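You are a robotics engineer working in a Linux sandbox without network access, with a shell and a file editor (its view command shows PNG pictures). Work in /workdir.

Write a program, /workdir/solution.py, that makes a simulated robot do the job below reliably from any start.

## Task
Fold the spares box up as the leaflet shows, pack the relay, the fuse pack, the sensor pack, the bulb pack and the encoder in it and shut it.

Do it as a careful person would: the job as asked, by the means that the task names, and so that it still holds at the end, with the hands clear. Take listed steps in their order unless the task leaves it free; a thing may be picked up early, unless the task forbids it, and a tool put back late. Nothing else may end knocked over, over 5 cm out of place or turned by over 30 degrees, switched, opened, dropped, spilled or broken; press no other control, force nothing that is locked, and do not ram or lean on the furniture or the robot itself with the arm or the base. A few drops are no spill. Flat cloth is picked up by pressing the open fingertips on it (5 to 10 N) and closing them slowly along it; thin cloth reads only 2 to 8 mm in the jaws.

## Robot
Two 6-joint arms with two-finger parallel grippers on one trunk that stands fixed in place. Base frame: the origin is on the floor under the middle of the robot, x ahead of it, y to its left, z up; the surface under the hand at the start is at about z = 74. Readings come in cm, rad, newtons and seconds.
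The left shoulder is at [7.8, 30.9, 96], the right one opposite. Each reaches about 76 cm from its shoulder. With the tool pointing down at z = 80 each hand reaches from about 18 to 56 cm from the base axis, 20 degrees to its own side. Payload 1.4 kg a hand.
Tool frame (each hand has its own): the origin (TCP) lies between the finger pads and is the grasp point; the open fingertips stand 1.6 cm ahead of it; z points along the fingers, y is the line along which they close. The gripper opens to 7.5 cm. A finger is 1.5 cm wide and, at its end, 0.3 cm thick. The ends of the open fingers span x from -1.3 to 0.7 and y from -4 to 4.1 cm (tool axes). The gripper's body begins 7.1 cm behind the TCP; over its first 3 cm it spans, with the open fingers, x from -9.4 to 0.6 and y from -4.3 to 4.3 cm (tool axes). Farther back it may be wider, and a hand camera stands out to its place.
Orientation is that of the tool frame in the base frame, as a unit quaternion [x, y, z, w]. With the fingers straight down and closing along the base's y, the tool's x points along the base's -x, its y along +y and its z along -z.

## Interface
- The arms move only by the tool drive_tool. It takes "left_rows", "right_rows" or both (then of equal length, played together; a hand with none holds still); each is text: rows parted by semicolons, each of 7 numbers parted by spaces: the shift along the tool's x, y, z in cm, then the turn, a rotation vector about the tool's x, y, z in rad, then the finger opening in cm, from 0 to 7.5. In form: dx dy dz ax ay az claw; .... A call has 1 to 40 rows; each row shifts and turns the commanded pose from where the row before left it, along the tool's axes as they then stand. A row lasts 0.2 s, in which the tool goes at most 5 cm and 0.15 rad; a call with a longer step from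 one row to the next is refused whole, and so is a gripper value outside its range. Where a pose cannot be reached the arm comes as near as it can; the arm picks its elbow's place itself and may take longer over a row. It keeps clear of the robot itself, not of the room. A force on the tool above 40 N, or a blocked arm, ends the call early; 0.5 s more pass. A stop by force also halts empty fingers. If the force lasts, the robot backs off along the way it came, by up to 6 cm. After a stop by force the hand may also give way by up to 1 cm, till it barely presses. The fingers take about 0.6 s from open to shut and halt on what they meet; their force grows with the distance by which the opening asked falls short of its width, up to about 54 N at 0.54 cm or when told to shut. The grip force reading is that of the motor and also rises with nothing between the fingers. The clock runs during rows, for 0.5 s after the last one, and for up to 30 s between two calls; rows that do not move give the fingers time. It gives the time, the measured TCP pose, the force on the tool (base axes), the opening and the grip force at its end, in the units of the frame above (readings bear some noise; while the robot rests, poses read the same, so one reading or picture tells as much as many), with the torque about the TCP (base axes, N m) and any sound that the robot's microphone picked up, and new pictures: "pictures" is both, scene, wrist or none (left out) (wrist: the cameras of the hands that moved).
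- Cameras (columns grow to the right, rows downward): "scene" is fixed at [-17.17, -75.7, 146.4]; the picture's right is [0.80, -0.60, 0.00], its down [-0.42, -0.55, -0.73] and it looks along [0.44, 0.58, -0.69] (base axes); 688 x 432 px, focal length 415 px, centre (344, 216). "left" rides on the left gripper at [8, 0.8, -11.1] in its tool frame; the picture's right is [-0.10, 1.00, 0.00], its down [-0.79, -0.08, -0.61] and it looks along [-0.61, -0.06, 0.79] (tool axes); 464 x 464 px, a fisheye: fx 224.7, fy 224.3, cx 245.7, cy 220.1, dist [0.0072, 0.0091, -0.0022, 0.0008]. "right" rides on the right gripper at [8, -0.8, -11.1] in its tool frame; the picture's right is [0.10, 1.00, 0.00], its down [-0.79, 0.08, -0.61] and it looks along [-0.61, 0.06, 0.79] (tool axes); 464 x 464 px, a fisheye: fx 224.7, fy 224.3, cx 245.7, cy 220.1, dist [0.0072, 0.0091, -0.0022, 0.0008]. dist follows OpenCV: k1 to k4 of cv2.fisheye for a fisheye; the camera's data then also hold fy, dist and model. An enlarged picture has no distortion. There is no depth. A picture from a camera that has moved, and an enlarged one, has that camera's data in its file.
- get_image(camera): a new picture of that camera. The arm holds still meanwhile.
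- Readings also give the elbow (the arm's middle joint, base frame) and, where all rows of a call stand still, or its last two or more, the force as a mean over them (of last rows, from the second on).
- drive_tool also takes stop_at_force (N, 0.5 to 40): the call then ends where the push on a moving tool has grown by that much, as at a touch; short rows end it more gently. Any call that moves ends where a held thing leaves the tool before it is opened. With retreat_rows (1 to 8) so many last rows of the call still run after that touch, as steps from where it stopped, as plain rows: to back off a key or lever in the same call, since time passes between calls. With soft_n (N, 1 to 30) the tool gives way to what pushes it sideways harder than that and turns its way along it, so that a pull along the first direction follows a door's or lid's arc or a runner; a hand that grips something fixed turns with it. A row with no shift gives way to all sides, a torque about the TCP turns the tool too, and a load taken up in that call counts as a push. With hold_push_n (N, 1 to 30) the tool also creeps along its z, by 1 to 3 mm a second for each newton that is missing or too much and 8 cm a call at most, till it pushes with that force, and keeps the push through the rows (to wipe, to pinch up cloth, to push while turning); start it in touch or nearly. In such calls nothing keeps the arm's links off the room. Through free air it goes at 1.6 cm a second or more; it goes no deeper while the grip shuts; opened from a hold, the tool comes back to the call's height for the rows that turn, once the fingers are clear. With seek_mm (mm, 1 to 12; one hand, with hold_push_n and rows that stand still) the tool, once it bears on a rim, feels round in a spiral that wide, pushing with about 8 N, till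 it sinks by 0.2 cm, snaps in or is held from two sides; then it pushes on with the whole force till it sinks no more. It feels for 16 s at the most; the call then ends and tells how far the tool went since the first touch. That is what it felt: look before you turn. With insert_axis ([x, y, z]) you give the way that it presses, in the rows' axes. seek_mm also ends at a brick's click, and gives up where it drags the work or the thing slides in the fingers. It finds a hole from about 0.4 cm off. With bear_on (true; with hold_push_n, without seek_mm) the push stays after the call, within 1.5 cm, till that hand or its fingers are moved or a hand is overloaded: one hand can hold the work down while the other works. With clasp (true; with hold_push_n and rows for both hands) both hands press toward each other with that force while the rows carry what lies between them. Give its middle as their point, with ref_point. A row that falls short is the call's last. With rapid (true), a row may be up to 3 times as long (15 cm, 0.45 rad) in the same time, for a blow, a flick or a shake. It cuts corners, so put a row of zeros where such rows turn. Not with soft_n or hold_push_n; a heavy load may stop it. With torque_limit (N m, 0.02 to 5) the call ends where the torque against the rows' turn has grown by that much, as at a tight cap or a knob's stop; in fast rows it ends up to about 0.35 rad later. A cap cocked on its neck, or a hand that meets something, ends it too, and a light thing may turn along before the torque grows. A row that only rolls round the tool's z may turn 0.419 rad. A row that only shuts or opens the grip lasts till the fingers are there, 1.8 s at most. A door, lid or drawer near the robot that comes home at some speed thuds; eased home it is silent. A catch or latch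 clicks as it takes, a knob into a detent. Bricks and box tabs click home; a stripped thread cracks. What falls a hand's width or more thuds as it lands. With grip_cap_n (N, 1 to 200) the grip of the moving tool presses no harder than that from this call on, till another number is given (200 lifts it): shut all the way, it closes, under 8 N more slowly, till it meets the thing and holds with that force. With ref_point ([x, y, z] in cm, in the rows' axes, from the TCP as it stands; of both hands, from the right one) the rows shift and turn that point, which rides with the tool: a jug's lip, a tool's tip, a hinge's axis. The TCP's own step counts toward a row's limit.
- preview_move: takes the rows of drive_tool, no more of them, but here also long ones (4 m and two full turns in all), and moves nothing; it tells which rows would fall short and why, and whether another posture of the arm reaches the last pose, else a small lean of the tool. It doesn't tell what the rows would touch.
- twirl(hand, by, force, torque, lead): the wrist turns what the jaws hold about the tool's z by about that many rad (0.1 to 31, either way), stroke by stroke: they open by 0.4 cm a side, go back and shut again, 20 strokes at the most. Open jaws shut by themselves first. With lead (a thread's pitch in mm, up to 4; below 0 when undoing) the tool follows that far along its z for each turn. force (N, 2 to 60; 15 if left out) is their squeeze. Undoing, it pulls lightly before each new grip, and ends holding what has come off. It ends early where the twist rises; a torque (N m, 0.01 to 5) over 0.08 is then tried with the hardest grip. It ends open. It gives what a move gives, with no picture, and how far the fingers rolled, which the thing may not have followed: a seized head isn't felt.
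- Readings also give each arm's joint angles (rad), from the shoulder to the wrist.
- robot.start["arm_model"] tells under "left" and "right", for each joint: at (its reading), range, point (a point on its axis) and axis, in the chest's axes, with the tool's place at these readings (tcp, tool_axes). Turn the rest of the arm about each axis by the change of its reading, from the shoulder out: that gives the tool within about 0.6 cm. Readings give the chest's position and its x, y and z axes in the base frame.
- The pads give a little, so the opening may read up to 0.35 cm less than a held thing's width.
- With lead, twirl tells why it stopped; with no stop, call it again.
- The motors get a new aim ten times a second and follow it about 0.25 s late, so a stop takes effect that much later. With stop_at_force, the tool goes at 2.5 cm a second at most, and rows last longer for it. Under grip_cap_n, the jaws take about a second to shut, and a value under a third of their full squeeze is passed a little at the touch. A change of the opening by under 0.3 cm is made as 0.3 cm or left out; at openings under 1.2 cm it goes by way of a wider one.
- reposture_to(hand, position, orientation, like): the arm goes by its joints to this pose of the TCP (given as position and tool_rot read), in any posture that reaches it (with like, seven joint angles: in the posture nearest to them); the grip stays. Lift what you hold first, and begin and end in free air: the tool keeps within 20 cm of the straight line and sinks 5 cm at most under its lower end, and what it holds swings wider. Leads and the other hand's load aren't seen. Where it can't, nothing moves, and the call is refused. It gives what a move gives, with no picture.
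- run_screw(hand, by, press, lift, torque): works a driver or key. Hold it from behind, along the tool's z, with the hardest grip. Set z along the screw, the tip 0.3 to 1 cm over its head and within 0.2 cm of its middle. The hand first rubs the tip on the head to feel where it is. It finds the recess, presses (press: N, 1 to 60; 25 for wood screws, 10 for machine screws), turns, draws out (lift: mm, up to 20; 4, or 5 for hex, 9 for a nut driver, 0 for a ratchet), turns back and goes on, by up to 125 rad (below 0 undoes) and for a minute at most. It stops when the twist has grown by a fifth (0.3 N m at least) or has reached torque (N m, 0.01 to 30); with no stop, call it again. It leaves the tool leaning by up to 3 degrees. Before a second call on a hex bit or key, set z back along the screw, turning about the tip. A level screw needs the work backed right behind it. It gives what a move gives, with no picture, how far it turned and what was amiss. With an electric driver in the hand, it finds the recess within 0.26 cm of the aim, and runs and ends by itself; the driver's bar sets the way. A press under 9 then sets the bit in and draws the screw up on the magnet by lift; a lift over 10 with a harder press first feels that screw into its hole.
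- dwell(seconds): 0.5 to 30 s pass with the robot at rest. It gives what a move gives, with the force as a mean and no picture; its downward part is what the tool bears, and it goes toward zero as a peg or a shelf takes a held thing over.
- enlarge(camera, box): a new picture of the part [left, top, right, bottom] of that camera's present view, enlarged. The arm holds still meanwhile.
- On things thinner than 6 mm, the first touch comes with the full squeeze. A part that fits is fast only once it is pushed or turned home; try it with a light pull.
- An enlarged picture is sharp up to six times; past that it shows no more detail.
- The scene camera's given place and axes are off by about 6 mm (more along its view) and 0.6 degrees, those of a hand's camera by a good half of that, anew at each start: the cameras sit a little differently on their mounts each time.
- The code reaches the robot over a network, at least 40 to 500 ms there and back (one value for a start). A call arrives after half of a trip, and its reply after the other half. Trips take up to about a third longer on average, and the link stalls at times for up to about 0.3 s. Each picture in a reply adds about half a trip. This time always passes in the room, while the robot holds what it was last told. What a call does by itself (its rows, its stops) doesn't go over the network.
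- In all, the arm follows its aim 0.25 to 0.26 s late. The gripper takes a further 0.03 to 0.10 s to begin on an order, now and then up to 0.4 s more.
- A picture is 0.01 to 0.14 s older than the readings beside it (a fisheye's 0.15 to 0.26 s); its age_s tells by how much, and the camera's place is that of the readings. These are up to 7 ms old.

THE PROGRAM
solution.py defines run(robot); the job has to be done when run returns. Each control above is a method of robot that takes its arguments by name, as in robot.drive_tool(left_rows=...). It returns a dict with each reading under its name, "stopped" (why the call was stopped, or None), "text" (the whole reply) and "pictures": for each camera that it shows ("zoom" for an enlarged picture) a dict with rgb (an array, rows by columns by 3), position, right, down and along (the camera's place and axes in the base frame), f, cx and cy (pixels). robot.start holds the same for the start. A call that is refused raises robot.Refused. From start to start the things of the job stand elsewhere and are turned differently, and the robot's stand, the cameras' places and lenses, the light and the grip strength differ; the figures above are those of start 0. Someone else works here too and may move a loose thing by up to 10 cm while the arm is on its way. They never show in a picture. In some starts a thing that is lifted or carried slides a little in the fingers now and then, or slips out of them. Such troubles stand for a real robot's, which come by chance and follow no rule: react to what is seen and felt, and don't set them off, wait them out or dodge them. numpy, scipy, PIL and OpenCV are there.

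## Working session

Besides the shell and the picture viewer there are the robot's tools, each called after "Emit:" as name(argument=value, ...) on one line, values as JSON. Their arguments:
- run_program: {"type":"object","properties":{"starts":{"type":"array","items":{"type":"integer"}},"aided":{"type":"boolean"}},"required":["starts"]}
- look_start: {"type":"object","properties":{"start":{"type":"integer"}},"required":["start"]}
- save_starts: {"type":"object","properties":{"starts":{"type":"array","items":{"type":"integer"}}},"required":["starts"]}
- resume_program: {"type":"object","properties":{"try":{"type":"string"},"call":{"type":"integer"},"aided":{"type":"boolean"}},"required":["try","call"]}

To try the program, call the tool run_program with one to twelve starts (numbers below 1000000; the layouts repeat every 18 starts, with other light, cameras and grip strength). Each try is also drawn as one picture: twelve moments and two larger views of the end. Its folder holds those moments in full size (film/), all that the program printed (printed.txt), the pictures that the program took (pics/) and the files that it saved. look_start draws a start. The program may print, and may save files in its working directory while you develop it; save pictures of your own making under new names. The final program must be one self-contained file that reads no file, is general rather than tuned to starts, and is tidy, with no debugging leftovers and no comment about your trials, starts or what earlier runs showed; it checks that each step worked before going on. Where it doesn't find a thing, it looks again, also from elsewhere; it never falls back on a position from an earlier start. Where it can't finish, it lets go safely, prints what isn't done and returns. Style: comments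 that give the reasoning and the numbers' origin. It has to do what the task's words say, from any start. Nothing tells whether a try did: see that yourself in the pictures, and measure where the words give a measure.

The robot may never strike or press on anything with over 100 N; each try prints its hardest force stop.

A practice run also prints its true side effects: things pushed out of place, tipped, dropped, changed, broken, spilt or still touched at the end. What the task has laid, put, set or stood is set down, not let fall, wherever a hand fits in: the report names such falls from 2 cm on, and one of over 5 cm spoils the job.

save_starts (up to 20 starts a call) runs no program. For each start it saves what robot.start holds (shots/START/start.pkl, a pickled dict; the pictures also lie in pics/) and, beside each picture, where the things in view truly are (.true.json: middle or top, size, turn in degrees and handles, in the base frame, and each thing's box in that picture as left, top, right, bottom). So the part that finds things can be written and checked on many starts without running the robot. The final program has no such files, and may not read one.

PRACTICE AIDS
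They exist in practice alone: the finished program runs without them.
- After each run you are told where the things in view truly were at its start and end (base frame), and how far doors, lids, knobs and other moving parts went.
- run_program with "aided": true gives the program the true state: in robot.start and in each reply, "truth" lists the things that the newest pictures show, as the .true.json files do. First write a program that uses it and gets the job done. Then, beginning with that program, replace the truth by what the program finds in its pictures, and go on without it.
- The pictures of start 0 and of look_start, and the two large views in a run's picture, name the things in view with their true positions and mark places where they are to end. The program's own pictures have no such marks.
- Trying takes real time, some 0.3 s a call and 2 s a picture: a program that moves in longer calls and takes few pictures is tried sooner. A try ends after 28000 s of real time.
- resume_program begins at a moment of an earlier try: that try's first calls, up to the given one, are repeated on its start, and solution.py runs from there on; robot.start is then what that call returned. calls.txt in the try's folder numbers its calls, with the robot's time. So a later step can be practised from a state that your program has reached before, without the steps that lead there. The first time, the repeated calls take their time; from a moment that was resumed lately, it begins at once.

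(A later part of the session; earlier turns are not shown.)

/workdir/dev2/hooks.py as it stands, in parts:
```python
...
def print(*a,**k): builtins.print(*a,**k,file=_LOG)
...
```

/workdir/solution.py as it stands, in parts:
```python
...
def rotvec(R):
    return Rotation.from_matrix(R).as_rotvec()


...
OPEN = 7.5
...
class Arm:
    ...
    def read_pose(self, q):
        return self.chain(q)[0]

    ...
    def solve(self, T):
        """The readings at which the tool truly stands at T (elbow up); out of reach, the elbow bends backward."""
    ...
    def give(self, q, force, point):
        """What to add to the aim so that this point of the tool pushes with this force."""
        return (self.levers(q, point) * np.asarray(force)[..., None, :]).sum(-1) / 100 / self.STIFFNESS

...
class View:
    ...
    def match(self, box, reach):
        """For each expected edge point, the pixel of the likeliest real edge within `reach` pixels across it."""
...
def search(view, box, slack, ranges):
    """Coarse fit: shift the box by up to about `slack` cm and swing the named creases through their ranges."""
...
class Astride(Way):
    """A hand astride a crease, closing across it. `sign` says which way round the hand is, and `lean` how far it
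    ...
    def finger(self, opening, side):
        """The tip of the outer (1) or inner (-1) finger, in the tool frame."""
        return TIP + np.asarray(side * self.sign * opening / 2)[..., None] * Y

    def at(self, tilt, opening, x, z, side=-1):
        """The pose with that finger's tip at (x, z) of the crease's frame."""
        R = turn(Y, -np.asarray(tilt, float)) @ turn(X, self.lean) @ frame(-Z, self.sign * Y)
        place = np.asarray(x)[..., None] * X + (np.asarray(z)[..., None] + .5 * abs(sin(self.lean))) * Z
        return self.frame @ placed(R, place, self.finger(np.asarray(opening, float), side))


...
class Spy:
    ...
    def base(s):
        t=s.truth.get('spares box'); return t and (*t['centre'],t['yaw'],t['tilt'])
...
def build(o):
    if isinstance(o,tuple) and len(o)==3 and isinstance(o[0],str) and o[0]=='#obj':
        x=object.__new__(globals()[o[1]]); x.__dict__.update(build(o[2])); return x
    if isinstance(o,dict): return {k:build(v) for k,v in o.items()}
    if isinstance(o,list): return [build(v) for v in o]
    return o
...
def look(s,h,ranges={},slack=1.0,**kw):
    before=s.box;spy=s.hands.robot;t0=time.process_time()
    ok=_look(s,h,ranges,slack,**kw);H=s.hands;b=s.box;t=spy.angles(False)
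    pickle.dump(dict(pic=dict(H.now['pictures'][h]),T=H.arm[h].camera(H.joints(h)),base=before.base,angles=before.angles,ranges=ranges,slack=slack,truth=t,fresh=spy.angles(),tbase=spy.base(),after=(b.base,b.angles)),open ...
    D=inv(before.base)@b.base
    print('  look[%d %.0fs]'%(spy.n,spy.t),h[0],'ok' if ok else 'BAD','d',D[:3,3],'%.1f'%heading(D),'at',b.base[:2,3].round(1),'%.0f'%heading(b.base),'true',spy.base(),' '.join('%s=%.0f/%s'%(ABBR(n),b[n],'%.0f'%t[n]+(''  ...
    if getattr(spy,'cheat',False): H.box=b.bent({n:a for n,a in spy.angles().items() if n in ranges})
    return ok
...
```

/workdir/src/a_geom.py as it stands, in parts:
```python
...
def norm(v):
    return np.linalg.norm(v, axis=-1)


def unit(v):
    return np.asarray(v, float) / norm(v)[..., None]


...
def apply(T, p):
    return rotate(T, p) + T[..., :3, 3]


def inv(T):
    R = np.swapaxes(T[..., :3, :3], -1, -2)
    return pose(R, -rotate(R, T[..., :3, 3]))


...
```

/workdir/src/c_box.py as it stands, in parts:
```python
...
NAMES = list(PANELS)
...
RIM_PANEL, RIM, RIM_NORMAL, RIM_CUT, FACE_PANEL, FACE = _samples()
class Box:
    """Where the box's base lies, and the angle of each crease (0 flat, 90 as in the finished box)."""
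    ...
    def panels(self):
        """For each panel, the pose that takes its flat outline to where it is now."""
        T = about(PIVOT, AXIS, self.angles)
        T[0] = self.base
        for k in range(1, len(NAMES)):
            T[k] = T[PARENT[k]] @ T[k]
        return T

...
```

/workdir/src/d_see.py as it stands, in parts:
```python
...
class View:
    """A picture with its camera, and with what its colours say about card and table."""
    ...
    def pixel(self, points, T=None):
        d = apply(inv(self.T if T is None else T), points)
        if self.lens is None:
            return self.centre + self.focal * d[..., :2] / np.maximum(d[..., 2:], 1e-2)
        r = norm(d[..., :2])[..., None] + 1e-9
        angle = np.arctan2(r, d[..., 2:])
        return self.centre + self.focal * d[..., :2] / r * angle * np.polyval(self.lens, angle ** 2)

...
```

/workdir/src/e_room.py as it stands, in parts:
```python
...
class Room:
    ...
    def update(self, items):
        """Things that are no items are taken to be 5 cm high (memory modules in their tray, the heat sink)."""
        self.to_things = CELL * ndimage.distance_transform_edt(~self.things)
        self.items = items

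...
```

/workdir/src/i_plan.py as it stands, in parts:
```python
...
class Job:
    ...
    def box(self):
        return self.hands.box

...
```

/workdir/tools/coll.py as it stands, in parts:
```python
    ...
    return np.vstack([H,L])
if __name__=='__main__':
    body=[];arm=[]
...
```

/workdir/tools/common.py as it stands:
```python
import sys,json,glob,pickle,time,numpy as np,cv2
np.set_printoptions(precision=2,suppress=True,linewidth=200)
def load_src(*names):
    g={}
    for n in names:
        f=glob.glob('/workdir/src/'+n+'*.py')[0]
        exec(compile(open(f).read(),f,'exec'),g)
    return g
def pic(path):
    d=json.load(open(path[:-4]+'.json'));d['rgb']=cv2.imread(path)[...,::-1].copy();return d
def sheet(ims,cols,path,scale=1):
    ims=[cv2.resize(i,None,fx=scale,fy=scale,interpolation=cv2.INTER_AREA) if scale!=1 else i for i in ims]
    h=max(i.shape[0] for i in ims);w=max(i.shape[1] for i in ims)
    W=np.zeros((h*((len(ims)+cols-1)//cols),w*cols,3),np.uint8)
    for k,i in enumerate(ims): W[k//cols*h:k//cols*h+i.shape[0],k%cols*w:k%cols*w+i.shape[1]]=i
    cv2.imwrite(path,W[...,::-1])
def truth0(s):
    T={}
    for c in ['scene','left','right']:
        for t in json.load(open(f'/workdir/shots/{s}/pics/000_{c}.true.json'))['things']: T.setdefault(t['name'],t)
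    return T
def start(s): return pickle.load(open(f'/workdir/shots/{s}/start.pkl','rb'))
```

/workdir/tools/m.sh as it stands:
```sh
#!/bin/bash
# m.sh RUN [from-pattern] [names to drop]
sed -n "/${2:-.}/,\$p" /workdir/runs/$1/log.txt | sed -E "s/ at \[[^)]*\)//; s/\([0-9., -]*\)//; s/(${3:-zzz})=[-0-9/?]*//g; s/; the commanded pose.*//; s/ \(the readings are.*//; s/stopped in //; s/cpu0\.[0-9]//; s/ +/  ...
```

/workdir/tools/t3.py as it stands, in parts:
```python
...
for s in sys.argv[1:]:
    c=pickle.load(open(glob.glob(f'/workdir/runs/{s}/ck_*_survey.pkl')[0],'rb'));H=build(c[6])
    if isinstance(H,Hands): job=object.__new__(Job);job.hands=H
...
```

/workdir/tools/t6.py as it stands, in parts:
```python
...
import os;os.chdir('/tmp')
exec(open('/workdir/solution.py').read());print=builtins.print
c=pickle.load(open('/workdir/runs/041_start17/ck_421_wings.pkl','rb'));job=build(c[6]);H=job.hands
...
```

```bash
cd /workdir; tools/m.sh $(ls runs | tail -1) 'Shut' 'Rside|Lside|Rfe|Lfe|Rbe|Lbe|front|top|inner' | head -60
```

```text
Shut back right cost 0.9 holder [ 0. -7.82 4.85] 0.9
 look[456 1037s] l ok d [0.75 0.31 0.01] 2.4 back=17/17? lid=-1/-1 flap=87/85 Rwing=88/87 Lwing=85/85 
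 holder at [ 0.19 -8.05 4.39]
 look[461 1044s] r ok d [-0.09 -0.1 -0.12] -0.7 back=16/17? lid=0/-1 flap=86/85 Rwing=88/87 Lwing=85/85? 
 up: in [-4.6 -0.07 20.34] out [ 0.82 -0.16 15.15] tilt -43.6 op 7.51 g0 F [ 5 -2 1] T[464 1051s] flap=85 lid=10 Rwing=87 Lwing=85
 goal 20 at 20 lag -0.6 off [ 0.44 -0.37 -0.63] fw -0.7 op 7.5 g0 T[465 1053s] flap=85 lid=22 Rwing=87 Lwing=85
 goal 38 at 38 lag -0.1 off [ 0.41 0.13 -0.31] fw -0.8 op 7.5 g0 T[466 1054s] flap=85 lid=37 Rwing=87 Lwing=85
 goal 51 at 51 lag -0.2 off [ 0.38 0.17 -0.43] fw -1.0 op 7.5 g0 T[467 1056s] flap=85 lid=52 Rwing=88 Lwing=88 
 look[471 1063s] r ok d [-0.07 -0.11 0.08] 0.1 back=91/17? lid=51/51 flap=88/85 Rwing=88/88 Lwing=85/88 
 goal 60 at 60 lag -0.7 off [ 0.47 -0.41 -0.58] fw -0.9 op 7.5 g0 T[472 1064s] flap=85 lid=61 Rwing=88 Lwing=88 
 goal 69 at 69 lag -0.5 off [ 0.38 -0.29 -0.45] fw -1.5 op 7.5 g0 T[473 1066s] flap=85 lid=70 Rwing=88 Lwing=88 
 look[474 1067s] r ok d [-0.11 -0.53 -0.08] -1.2 back=91/17? lid=70/70 flap=88/85 Rwing=88/88 Lwing=85/88 
 tilted: in [-16.97 -0.24 7.65] out [-9.56 -0.25 8.87] tilt 9.4 op 7.51 g0 F [-2 -2 0]
 look[478 1071s] r ok d [-0.26 -0.22 0.1 ] -0.4 back=91/17? lid=68/68 flap=88/85 Rwing=88/88 Lwing=85/88 
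 touch: in [-15.96 -0.05 7.58] out [-10. -0.05 8.69] tilt 10.6 op 6.07 g0 F [-6 -8 1] T[479 1073s] flap=92 lid=68 Rwing=88 Lwing=88 
 tuck 5.9: in [-16.22 -0.03 6.35] out [-10.31 -0.04 7.72] tilt 13.1 op 6.07 g1 F [-3 -4 3] T[480 1074s] flap=88 lid=74 Rwing=88 Lwing=88 
 tuck 5.5: in [-15.88 0.04 6.05] out [-10.55 0.04 7.33] tilt 13.5 op 5.48 g1 F [ 1 -1 5] T[481 1076s] flap=97 lid=77 Rwing=88 Lwing=88 
 tuck 5.2: in [-15.65 0.1 5.86] out [-10.68 0.08 7.04] tilt 13.4 op 5.11 g1 F [1 2 4] T[482 1077s] flap=104 lid=78 Rwing=88 Lwing=88
 tuck 4.8: in [-15.44 0.06 5.64] out [-10.72 0.05 6.76] tilt 13.4 op 4.85 g2 F [0 1 3] T[483 1078s] flap=111 lid=80 Rwing=88 Lwing=88
 eased: in [-16.28 -0.11 5.11] out [-10.42 -0.12 6.54] tilt 13.8 op 6.03 g0 F [-4 -8 4] T[484 1079s] flap=95 lid=82 Rwing=88 Lwing=88
 opened: in [-17.55 -0.18 6.28] out [-10.38 -0.25 5.23] tilt -8.2 op 7.25 g0 F [ 4 4 -1] T[485 1081s] flap=91 lid=89 Rwing=88 back=90
 pressed 2: in [-17.52 -0.22 5.8 ] out [-10.36 -0.28 4.72] tilt -8.5 op 7.25 g0 F [2 2 1] T[486 1083s] flap=89 lid=92 Rwing=88 back=90
 pressed 5: in [-17.72 -0.32 5.76] out [-10.34 -0.35 4.59] tilt -8.9 op 7.47 g0 F [1 1 5] T[487 1085s] flap=88 lid=93 Rwing=88 back=90
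 pressed 9: in [-17.71 -0.37 5.74] out [-10.33 -0.41 4.55] tilt -9.1 op 7.47 g0 F [3 3 9] T[488 1086s] flap=88 lid=93 Rwing=88 back=90
 pressed 14: in [-17.7 -0.45 5.64] out [-10.33 -0.49 4.45] tilt -9.1 op 7.47 g0 F [ 0 1 12] T[489 1088s] flap=88 lid=93 Rwing=88 back=90
 free 0: in [-17.82 -0.28 5.94] out [-10.41 -0.29 4.75] tilt -9.1 op 7.51 g0 F [-3 -2 0] T[491 1091s] flap=87 lid=93 Rwing=88 back=90
 free 1: in [-17.76 -0.21 6.24] out [-10.35 -0.24 5.07] tilt -8.9 op 7.51 g0 F [ 2 1 -3] T[492 1092s] flap=87 lid=93 Rwing=88 back=90
 free 3: in [-17.84 -0.17 8.21] out [-10.43 -0.2 7.02] tilt -9.1 op 7.51 g0 F [ 0 0 -4] T[493 1094s] lid=93 flap=87 Rwing=88 back=90
 free 8: in [-17.87 -0.16 13.22] out [-10.45 -0.18 12.04] tilt -9.0 op 7.51 g0 F [ 0 0 -2] T[494 1096s] lid=93 flap=87 Rwing=88 Lwing=88
 later: in [-17.86 0.04 19.42] out [-10.45 0. 18.22] tilt -9.1 op 7.51 g0 F [-2 -1 -3] T[496 1113s] lid=93 flap=87 Rwing=88 Lwing=88
 look[497 1114s] r ok d [-0.06 -0.98 0.01] -2.7 back=86/90? lid=93/93 flap=88/87 Rwing=88/88 Lwing=85/88 cpu1.0
 free 0: in [-17.43 -0.97 5.74] out [-10. -1.03 4.64] tilt -8.3 op 7.51 g0 F [-3 -3 2] T[501 1150s] flap=87 lid=93 Rwing=88 back=90
 free 1: in [-17.57 -0.78 6. ] out [-10.15 -0.83 4.87] tilt -8.6 op 7.51 g0 F [ 1 0 -2] T[502 1152s] flap=87 lid=93 Rwing=88 Lwing=88
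 free 3: in [-17.91 -0.17 8.07] out [-10.51 -0.21 6.85] tilt -9.3 op 7.51 g0 F [ 0 0 -3] T[503 1153s] flap=87 lid=93 Rwing=88 Lwing=88 
 free 8: in [-17.98 -0.12 13.31] out [-10.57 -0.15 12.07] tilt -9.4 op 7.51 g0 F [-2 -4 -4] T[504 1155s] lid=93 flap=87 Rwing=88 Lwing=88 
 later: in [-18.04 0.01 19.08] out [-10.64 -0.01 17.86] tilt -9.3 op 7.51 g0 F [ 0 -1 -3] T[506 1172s] lid=93 flap=87 Rwing=88 Lwing=88 
 look[507 1173s] r ok d [-0.04 -0.08 0.03] 0.1 back=85/90? lid=94/93 flap=88/87 Rwing=88/88 Lwing=85/88 cpu1.0
 [510] taken
 T[510 1179s] end 
```

```bash
cd /workdir; ls runs/046_start17/film | tr '\n' ' '; grep -i -E "sound|heard" runs/046_start17/log.txt; cd tools; python3 -c "
from common import *
f=sorted(glob.glob('../runs/046_start17/pics/*.png'));print(f[-6:])
sheet([cv2.imread(x)[...,::-1] for x in f[-3:]],3,'../pics/a.png')"
```

```text
00_960s.png 01_1053s.png 02_1064s.png 03_1073s.png 04_1077s.png 05_1081s.png 06_1086s.png 07_1091s.png 08_1096s.png 09_1150s.png 10_1155s.png 11_1180s.png ['../runs/046_start17/pics/564_right.png', '../runs/046_start17/pics/564_scene.png', '../runs/046_start17/pics/566_right.png', '../runs/046_start17/pics/566_scene.png', '../runs/046_start17/pics/567_right.png', '../runs/046_start17/pics/570_scene.png']
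```

View /workdir/pics/a.png

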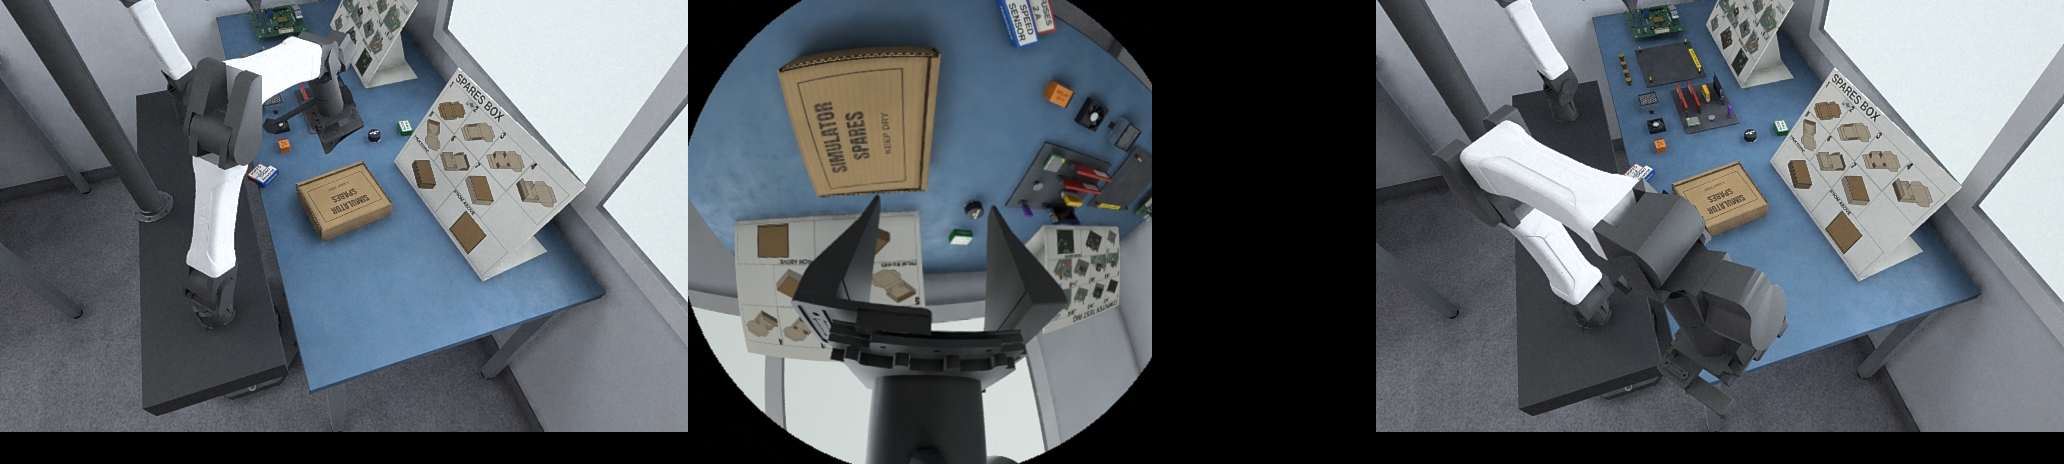

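```bash
cd /workdir/tools; cat > l1.py <<'E'
from common import *
g=load_src('a','b','c','d');globals().update(g)
L=[]
for f in sorted(glob.glob('../runs/04[1-6]*/look_*.pkl')):
    d=pickle.load(open(f,'rb'));d['f']=f[8:-4];L.append(d)
print(len(L),sum(bool(d['ranges']) for d in L))
bad=[]
for d in L:
    for n in d['ranges']:
        if n in d['truth']:
            e=d['after'][1][NAMES.index(n)]
            if abs(e-d['truth'][n])>10 and n in d['fresh']: bad.append(d);print(len(bad)-1,d['f'],n,'%.0f'%e,d['truth'][n]);break
def draw(d,box):
    v=View(d['pic'],d['T']);im=d['pic']['rgb'].copy()
    for p in v.pixel(apply(box.panels()[RIM_PANEL],RIM)).astype(int):
        if 0<=min(p) and max(p)<464: im[p[1],p[0]]=(255,0,0)
    return im
if __name__=='__main__':
    sheet([draw(bad[int(k)],Box(*bad[int(k)]['after'])) for k in sys.argv[1:]],4,'../pics/a.png')
E
python3 l1.py 0
```

```text
242 126
0 041_start17/look_437 back 14 -1.1
1 044_start17/look_516 lid 49 75.2
2 044_start17/look_521 lid 68 82.6
3 044_start17/look_543 lid 123 84.3
4 045_start0/look_080 right side 114 70.9
5 045_start0/look_090 right side 100 71.0
6 045_start0/look_098 right side 99 71.0
7 045_start0/look_133 left side 97 70.8
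8 045_start0/look_144 left side 105 73.5
9 045_start0/look_153 left side 106 74.0
10 045_start0/look_161 left side 106 74.1
11 045_start11/look_135 left side 44 69.6
12 045_start11/look_256 left side 61 38.5
13 045_start11/look_305 right front ear 25 79.0
14 045_start4/look_122 left side 35 64.4
15 045_start4/look_151 left side 108 86.4
16 045_start9/look_104 left side 5 24.2
17 045_start9/look_126 left side 96 74.2
18 045_start9/look_137 left side 99 85.2
19 045_start9/look_157 left back ear 41 85.0
20 045_start9/look_232 right front ear 29 83.8
```

```bash
cd /workdir/tools; python3 l1.py 4 7 11 13 14 16 19 20 >/dev/null
```

```text
(no output)
```

View /workdir/pics/a.png

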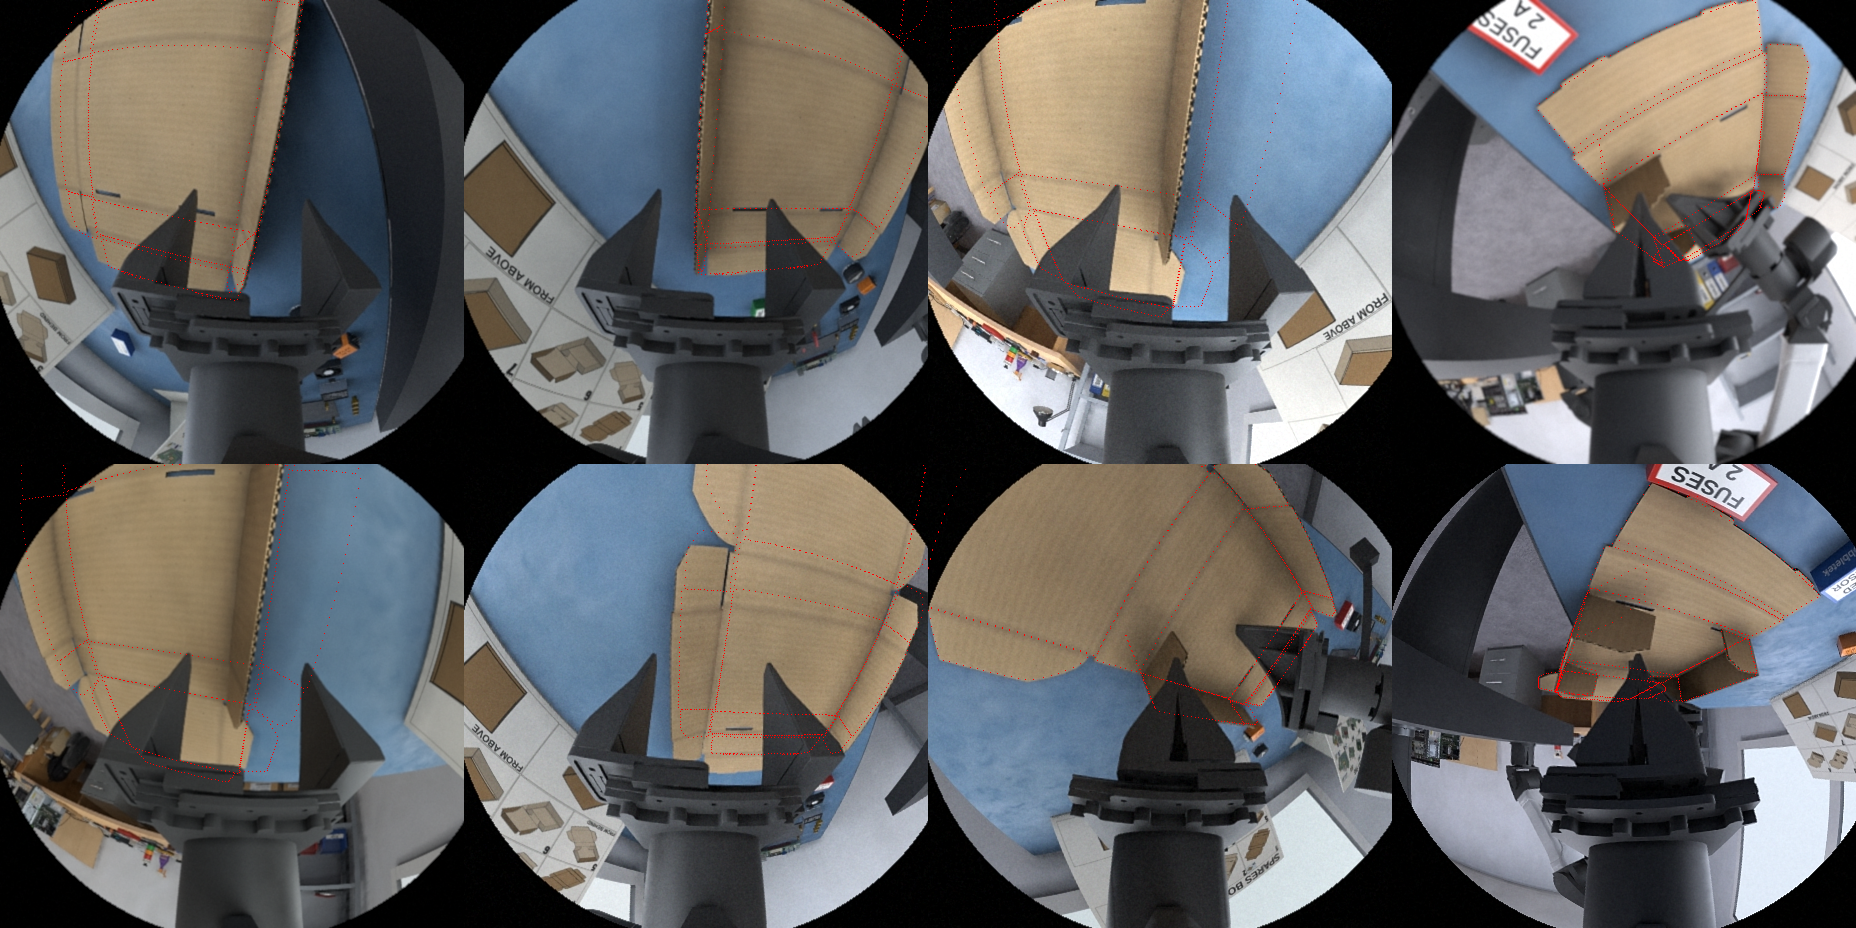

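```bash
cd /workdir/tools; ls ../runs | sed 's/_start.*//' | uniq -c | awk '$1>1' | tr '\n' ';'; ls ../runs | grep -E '^03[0-9]' | tr '\n' ' '; ls ../runs/045_start0/pics | head -50 | tr '\n' ' '; cat > i1.py <<'E'
from common import *
g=load_src('a','b','c','d');globals().update(g)
ims=[]
for s in (0,1,2,4,6,9,11,14):
    T=truth0(s)
    P=[pic(f) for f in sorted(glob.glob(f'../runs/045_start{s}/pics/*.png'))[:19] if 'scene' not in f]
    V=[View(p) for p in P]
    for n in ('relay','fuse pack','sensor pack','bulb pack','encoder','processor fan','heat sink'):
        if n not in T: ims.append(np.zeros((120,120,3),np.uint8));continue
        c=np.array(T[n]['centre']);best=None
        for p,v in zip(P,V):
            d=apply(inv(v.T),c);u=unit(d)
            if u[2]>.6 and u[1]<.2 and (best is None or norm(d)<best[0]): best=(norm(d),p,v)
        if best is None: ims.append(np.zeros((120,120,3),np.uint8));continue
        x,y=best[2].pixel(c);r=int(224*6/best[0])
        ims.append(cv2.resize(cv2.getRectSubPix(best[1]['rgb'],(2*r,2*r),(float(x),float(y))),(120,120),interpolation=cv2.INTER_CUBIC))
sheet(ims,14,'../pics/a.png')
print(truth0(0)['encoder'])
E
python3 i1.py
```

```text
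      2 004;      4 017;      6 036;      8 045;030_start17 031_start17 032_start17 033_start17 034_start17 035_start17 036_start11 036_start17 036_start3 036_start5 036_start6 036_start8 037_start17 038_start17 039_start17 000_left.json 000_left.png 000_right.json 000_right.png 000_scene.json 000_scene.png 006_right.json 006_right.png 009_right.json 009_right.png 011_right.json 011_right.png 015_right.json 015_right.png 017_right.json 017_right.png 020_right.json 020_right.png 023_right.json 023_right.png 025_right.json 025_right.png 030_left.json 030_left.png 033_left.json 033_left.png 036_left.json 036_left.png 039_left.json 039_left.png 041_left.json 041_left.png 045_left.json 045_left.png 048_left.json 048_left.png 051_left.json 051_left.png 055_right.json 055_right.png 069_right.json 069_right.png 082_right.json 082_right.png 096_right.json 096_right.png 107_right.json 107_right.png 119_right.json 119_right.png {'name': 'encoder', 'centre': [25.8, 3.2, 75.2], 'size': [3.8, 3.8, 2.4], 'yaw': -147.0, 'tilt': 0, 'foot_top_z': [74.0, 76.4]}
```

View /workdir/pics/a.png

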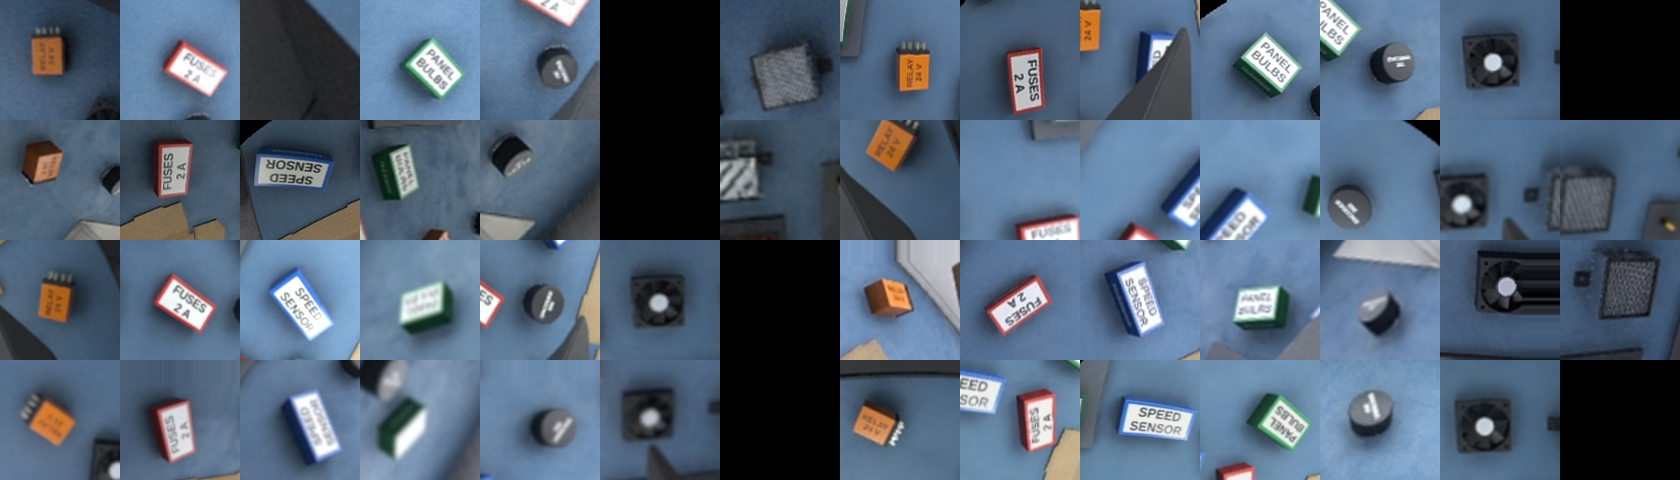

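```bash
cd /workdir/tools; cat > b1.py <<'E'
from common import *
import os,re;os.chdir('/tmp')
exec(open('/workdir/solution.py').read());print=builtins.print
for s in (0,1,2,4,6,9,11,14):
    d=f'/workdir/runs/045_start{s}/'
    c=pickle.load(open(glob.glob(d+'ck_*_survey.pkl')[0],'rb'));job=build(c[6]);H=job.hands
    lines=open(d+'log.txt').read().split('\n');box=H.box;seen=set()
    for i,l in enumerate(lines):
        m=re.search(r'look\[(\d+)',l)
        if m: box=Box(*pickle.load(open(d+'look_%03d.pkl'%int(m[1]),'rb'))['after'])
        m=re.match(r'Fold (\w+ ?[a-z]*) (left|right) (\S+) (\S+) (\S+) (\S+) inset (\S+)',l)
        if m and 'side' in m[1]:
            w=Astride(m[1],m[2],float(m[3]),int(m[4]),float(m[5]));arm=H.arm[m[2]];out=''
            for tilt,op in ((0,OPEN),(float(m[6]),5)):
                q=arm.solve(box.base@w.at(tilt,op,-float(m[7]),-.4));p=w.finger(np.array(op*1.),-1);a=q+arm.give(q,-26*Z,p)
                D=inv(arm.read_pose(q))@arm.read_pose(a)
                out+=' | off %.1f rot %.2f dq %s'%(norm(D[:3,3]),norm(rotvec(D[:3,:3])),np.round(a-q,2))
            st=[]
            for k in lines[i+1:]:
                if re.match('Fold|Poke|draw|CK',k): break
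                if 'STOP' in k: st.append(re.sub(r'.*STOP (stopped in )?','',k)[:42])
            key=(m[1],m[4],m[5],bool(st))
            if key not in seen: print(s,m[1][0],m[2][0],out,st[:2])
            seen.add(key)
E
python3 b1.py | sed 's/  */ /g'; grep -h blocked ../runs/045_start0/log.txt | head -3
```

```text
0 r r | off 6.4 rot 0.23 dq [ 0. 0.08 0.02 -0.28 0.14 -0.03] | off 11.6 rot 0.43 dq [ 0. 0.08 0. -0.46 -0.06 -0.09] []
0 r r | off 6.2 rot 0.24 dq [ 0. 0.07 0.02 -0.27 0.15 -0.03] | off 11.8 rot 0.44 dq [ 0. 0.07 0. -0.47 -0.05 -0.09] ['row 18 (right hand): the held thing left t']
0 r r | off 3.5 rot 0.13 dq [ 0. 0.08 0.04 -0.1 0.13 -0. ] | off 9.5 rot 0.36 dq [ 0. 0.08 0.01 -0.38 -0.11 -0.08] []
0 l r | off 4.3 rot 0.04 dq [ 0. 0.1 0.04 -0.17 0.03 0. ] | off 8.8 rot 0.34 dq [0. 0.09 0.04 0.1 0.27 0.08] ['row 1 (right hand): the force on the tool ']
0 l r | off 4.4 rot 0.05 dq [ 0. 0.1 0.04 -0.17 0.03 0. ] | off 9.1 rot 0.35 dq [0. 0.09 0.05 0.11 0.27 0.08] []
1 r r | off 6.1 rot 0.23 dq [ 0. 0.08 0.05 0.03 -0.16 0. ] | off 8.7 rot 0.28 dq [ 0. 0.09 0.02 -0.36 -0.04 0.07] []
1 l r | off 8.3 rot 0.14 dq [ 0. 0.13 0.06 -0.12 -0.11 -0. ] | off 18.0 rot 0.59 dq [ 0. 0.13 0.08 0.37 -0.13 -0.08] []
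1 l r | off 8.1 rot 0.13 dq [ 0. 0.13 0.06 -0.12 -0.11 -0. ] | off 17.8 rot 0.59 dq [ 0. 0.13 0.08 0.36 -0.14 -0.08] ['row 15 (right hand): the arm was blocked; ']
2 r l | off 14.3 rot 0.45 dq [ 0. 0.15 0.09 0.2 -0.03 -0.04] | off 12.2 rot 0.32 dq [ 0. 0.14 0.07 -0.06 0.3 0.06] []
2 l l | off 9.8 rot 0.20 dq [ 0. 0.15 0.07 -0.04 0.1 0.02] | off 13.2 rot 0.37 dq [ 0. 0.15 0.08 0.08 -0.25 -0.07] []
4 r r | off 8.3 rot 0.28 dq [ 0. 0.1 0.06 0.1 -0.1 0. ] | off 7.1 rot 0.18 dq [ 0. 0.1 0.03 -0.26 -0.11 0.06] []
4 l r | off 11.6 rot 0.26 dq [ 0. 0.15 0.07 -0.09 -0.23 -0.02] | off 20.2 rot 0.63 dq [ 0. 0.15 0.09 0.38 -0.15 -0.09] ['row 15 (right hand): the arm was blocked (']
4 l r | off 9.8 rot 0.16 dq [ 0. 0.15 0.07 -0.1 -0.11 0. ] | off 20.8 rot 0.66 dq [ 0. 0.15 0.09 0.4 -0.05 -0.07] ['row 13 (right hand): the arm was blocked (']
4 l r | off 6.7 rot 0.14 dq [ 0. 0.12 0.05 -0.09 -0.12 0. ] | off 17.9 rot 0.61 dq [ 0. 0.12 0.07 0.41 -0.04 -0.07] []
6 r r | off 6.6 rot 0.24 dq [0. 0.1 0.05 0.03 0.15 0. ] | off 8.6 rot 0.24 dq [ 0. 0.1 0.03 -0.34 0.02 -0.06] []
6 l r | off 8.5 rot 0.11 dq [ 0. 0.14 0.06 -0.12 0.07 0. ] | off 16.8 rot 0.54 dq [0. 0.14 0.08 0.31 0.18 0.08] ['row 15 (right hand): the arm was blocked; ']
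6 l r | off 8.4 rot 0.11 dq [ 0. 0.14 0.06 -0.12 0.07 0. ] | off 16.7 rot 0.54 dq [0. 0.13 0.08 0.31 0.18 0.08] []
9 r r | off 9.9 rot 0.33 dq [0. 0.11 0.07 0.13 0.06 0.03] | off 8.4 rot 0.24 dq [ 0. 0.11 0.04 -0.24 -0.2 -0.06] ['row 15 (right hand): the held thing left t']
9 r r | off 9.9 rot 0.33 dq [0. 0.11 0.07 0.14 0.06 0.03] | off 8.5 rot 0.24 dq [ 0. 0.11 0.04 -0.24 -0.2 -0.06] []
9 l r | off 8.8 rot 0.09 dq [ 0. 0.14 0.06 -0.12 0.01 -0. ] | off 14.6 rot 0.45 dq [0. 0.14 0.08 0.19 0.23 0.07] []
11 r r | off 8.5 rot 0.29 dq [ 0. 0.1 0.06 0.11 -0.12 0. ] | off 8.2 rot 0.23 dq [ 0. 0.1 0.03 -0.32 -0.11 0.07] []
11 l r | off 10.8 rot 0.21 dq [ 0. 0.15 0.07 -0.07 -0.14 -0. ] | off 21.7 rot 0.69 dq [ 0. 0.15 0.1 0.42 -0.05 -0.08] ['row 16 (right hand): the arm was blocked (']
11 l r | off 9.7 rot 0.18 dq [ 0. 0.14 0.07 -0.08 -0.13 -0. ] | off 20.4 rot 0.66 dq [ 0. 0.14 0.09 0.41 -0.08 -0.08] []
14 l r | off 6.0 rot 0.16 dq [ 0. 0.1 0.04 -0.2 0.15 0.02] | off 10.0 rot 0.38 dq [0. 0.09 0.05 0.15 0.28 0.09] ['row 15 (right hand): the held thing left t']
14 l r | off 5.7 rot 0.17 dq [ 0. 0.09 0.03 -0.19 0.15 0.02] | off 9.6 rot 0.38 dq [0. 0.09 0.04 0.15 0.28 0.09] []
   [168] STOP stopped in row 20 (left hand): the arm was blocked (hand on something outside); the commanded pose is now the measured one ([1.9, -1.3, 1.5], [-3.5, 0.2, 0.6]) [-5.2, 8.3, 1.9] [0.1, -0.9, 0.4]
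   [169] STOP stopped in row 18 (left hand): the arm was blocked (hand on something outside); the commanded pose is now the measured one ([-5.2, 8.3, 1.9], [0.1, -0.9, 0.4]) [-2.8, 5.2, 2.1] [0.2, 0.1, -0.2]
   [170] STOP stopped in row 15 (left hand): the arm was blocked (hand on something outside); the commanded pose is now the measured one ([-2.8, 5.2, 2.1], [0.2, 0.1, -0.2]) [-0.9, 0.5, 0.6] [-0.4, 0.1, 0.1]
```

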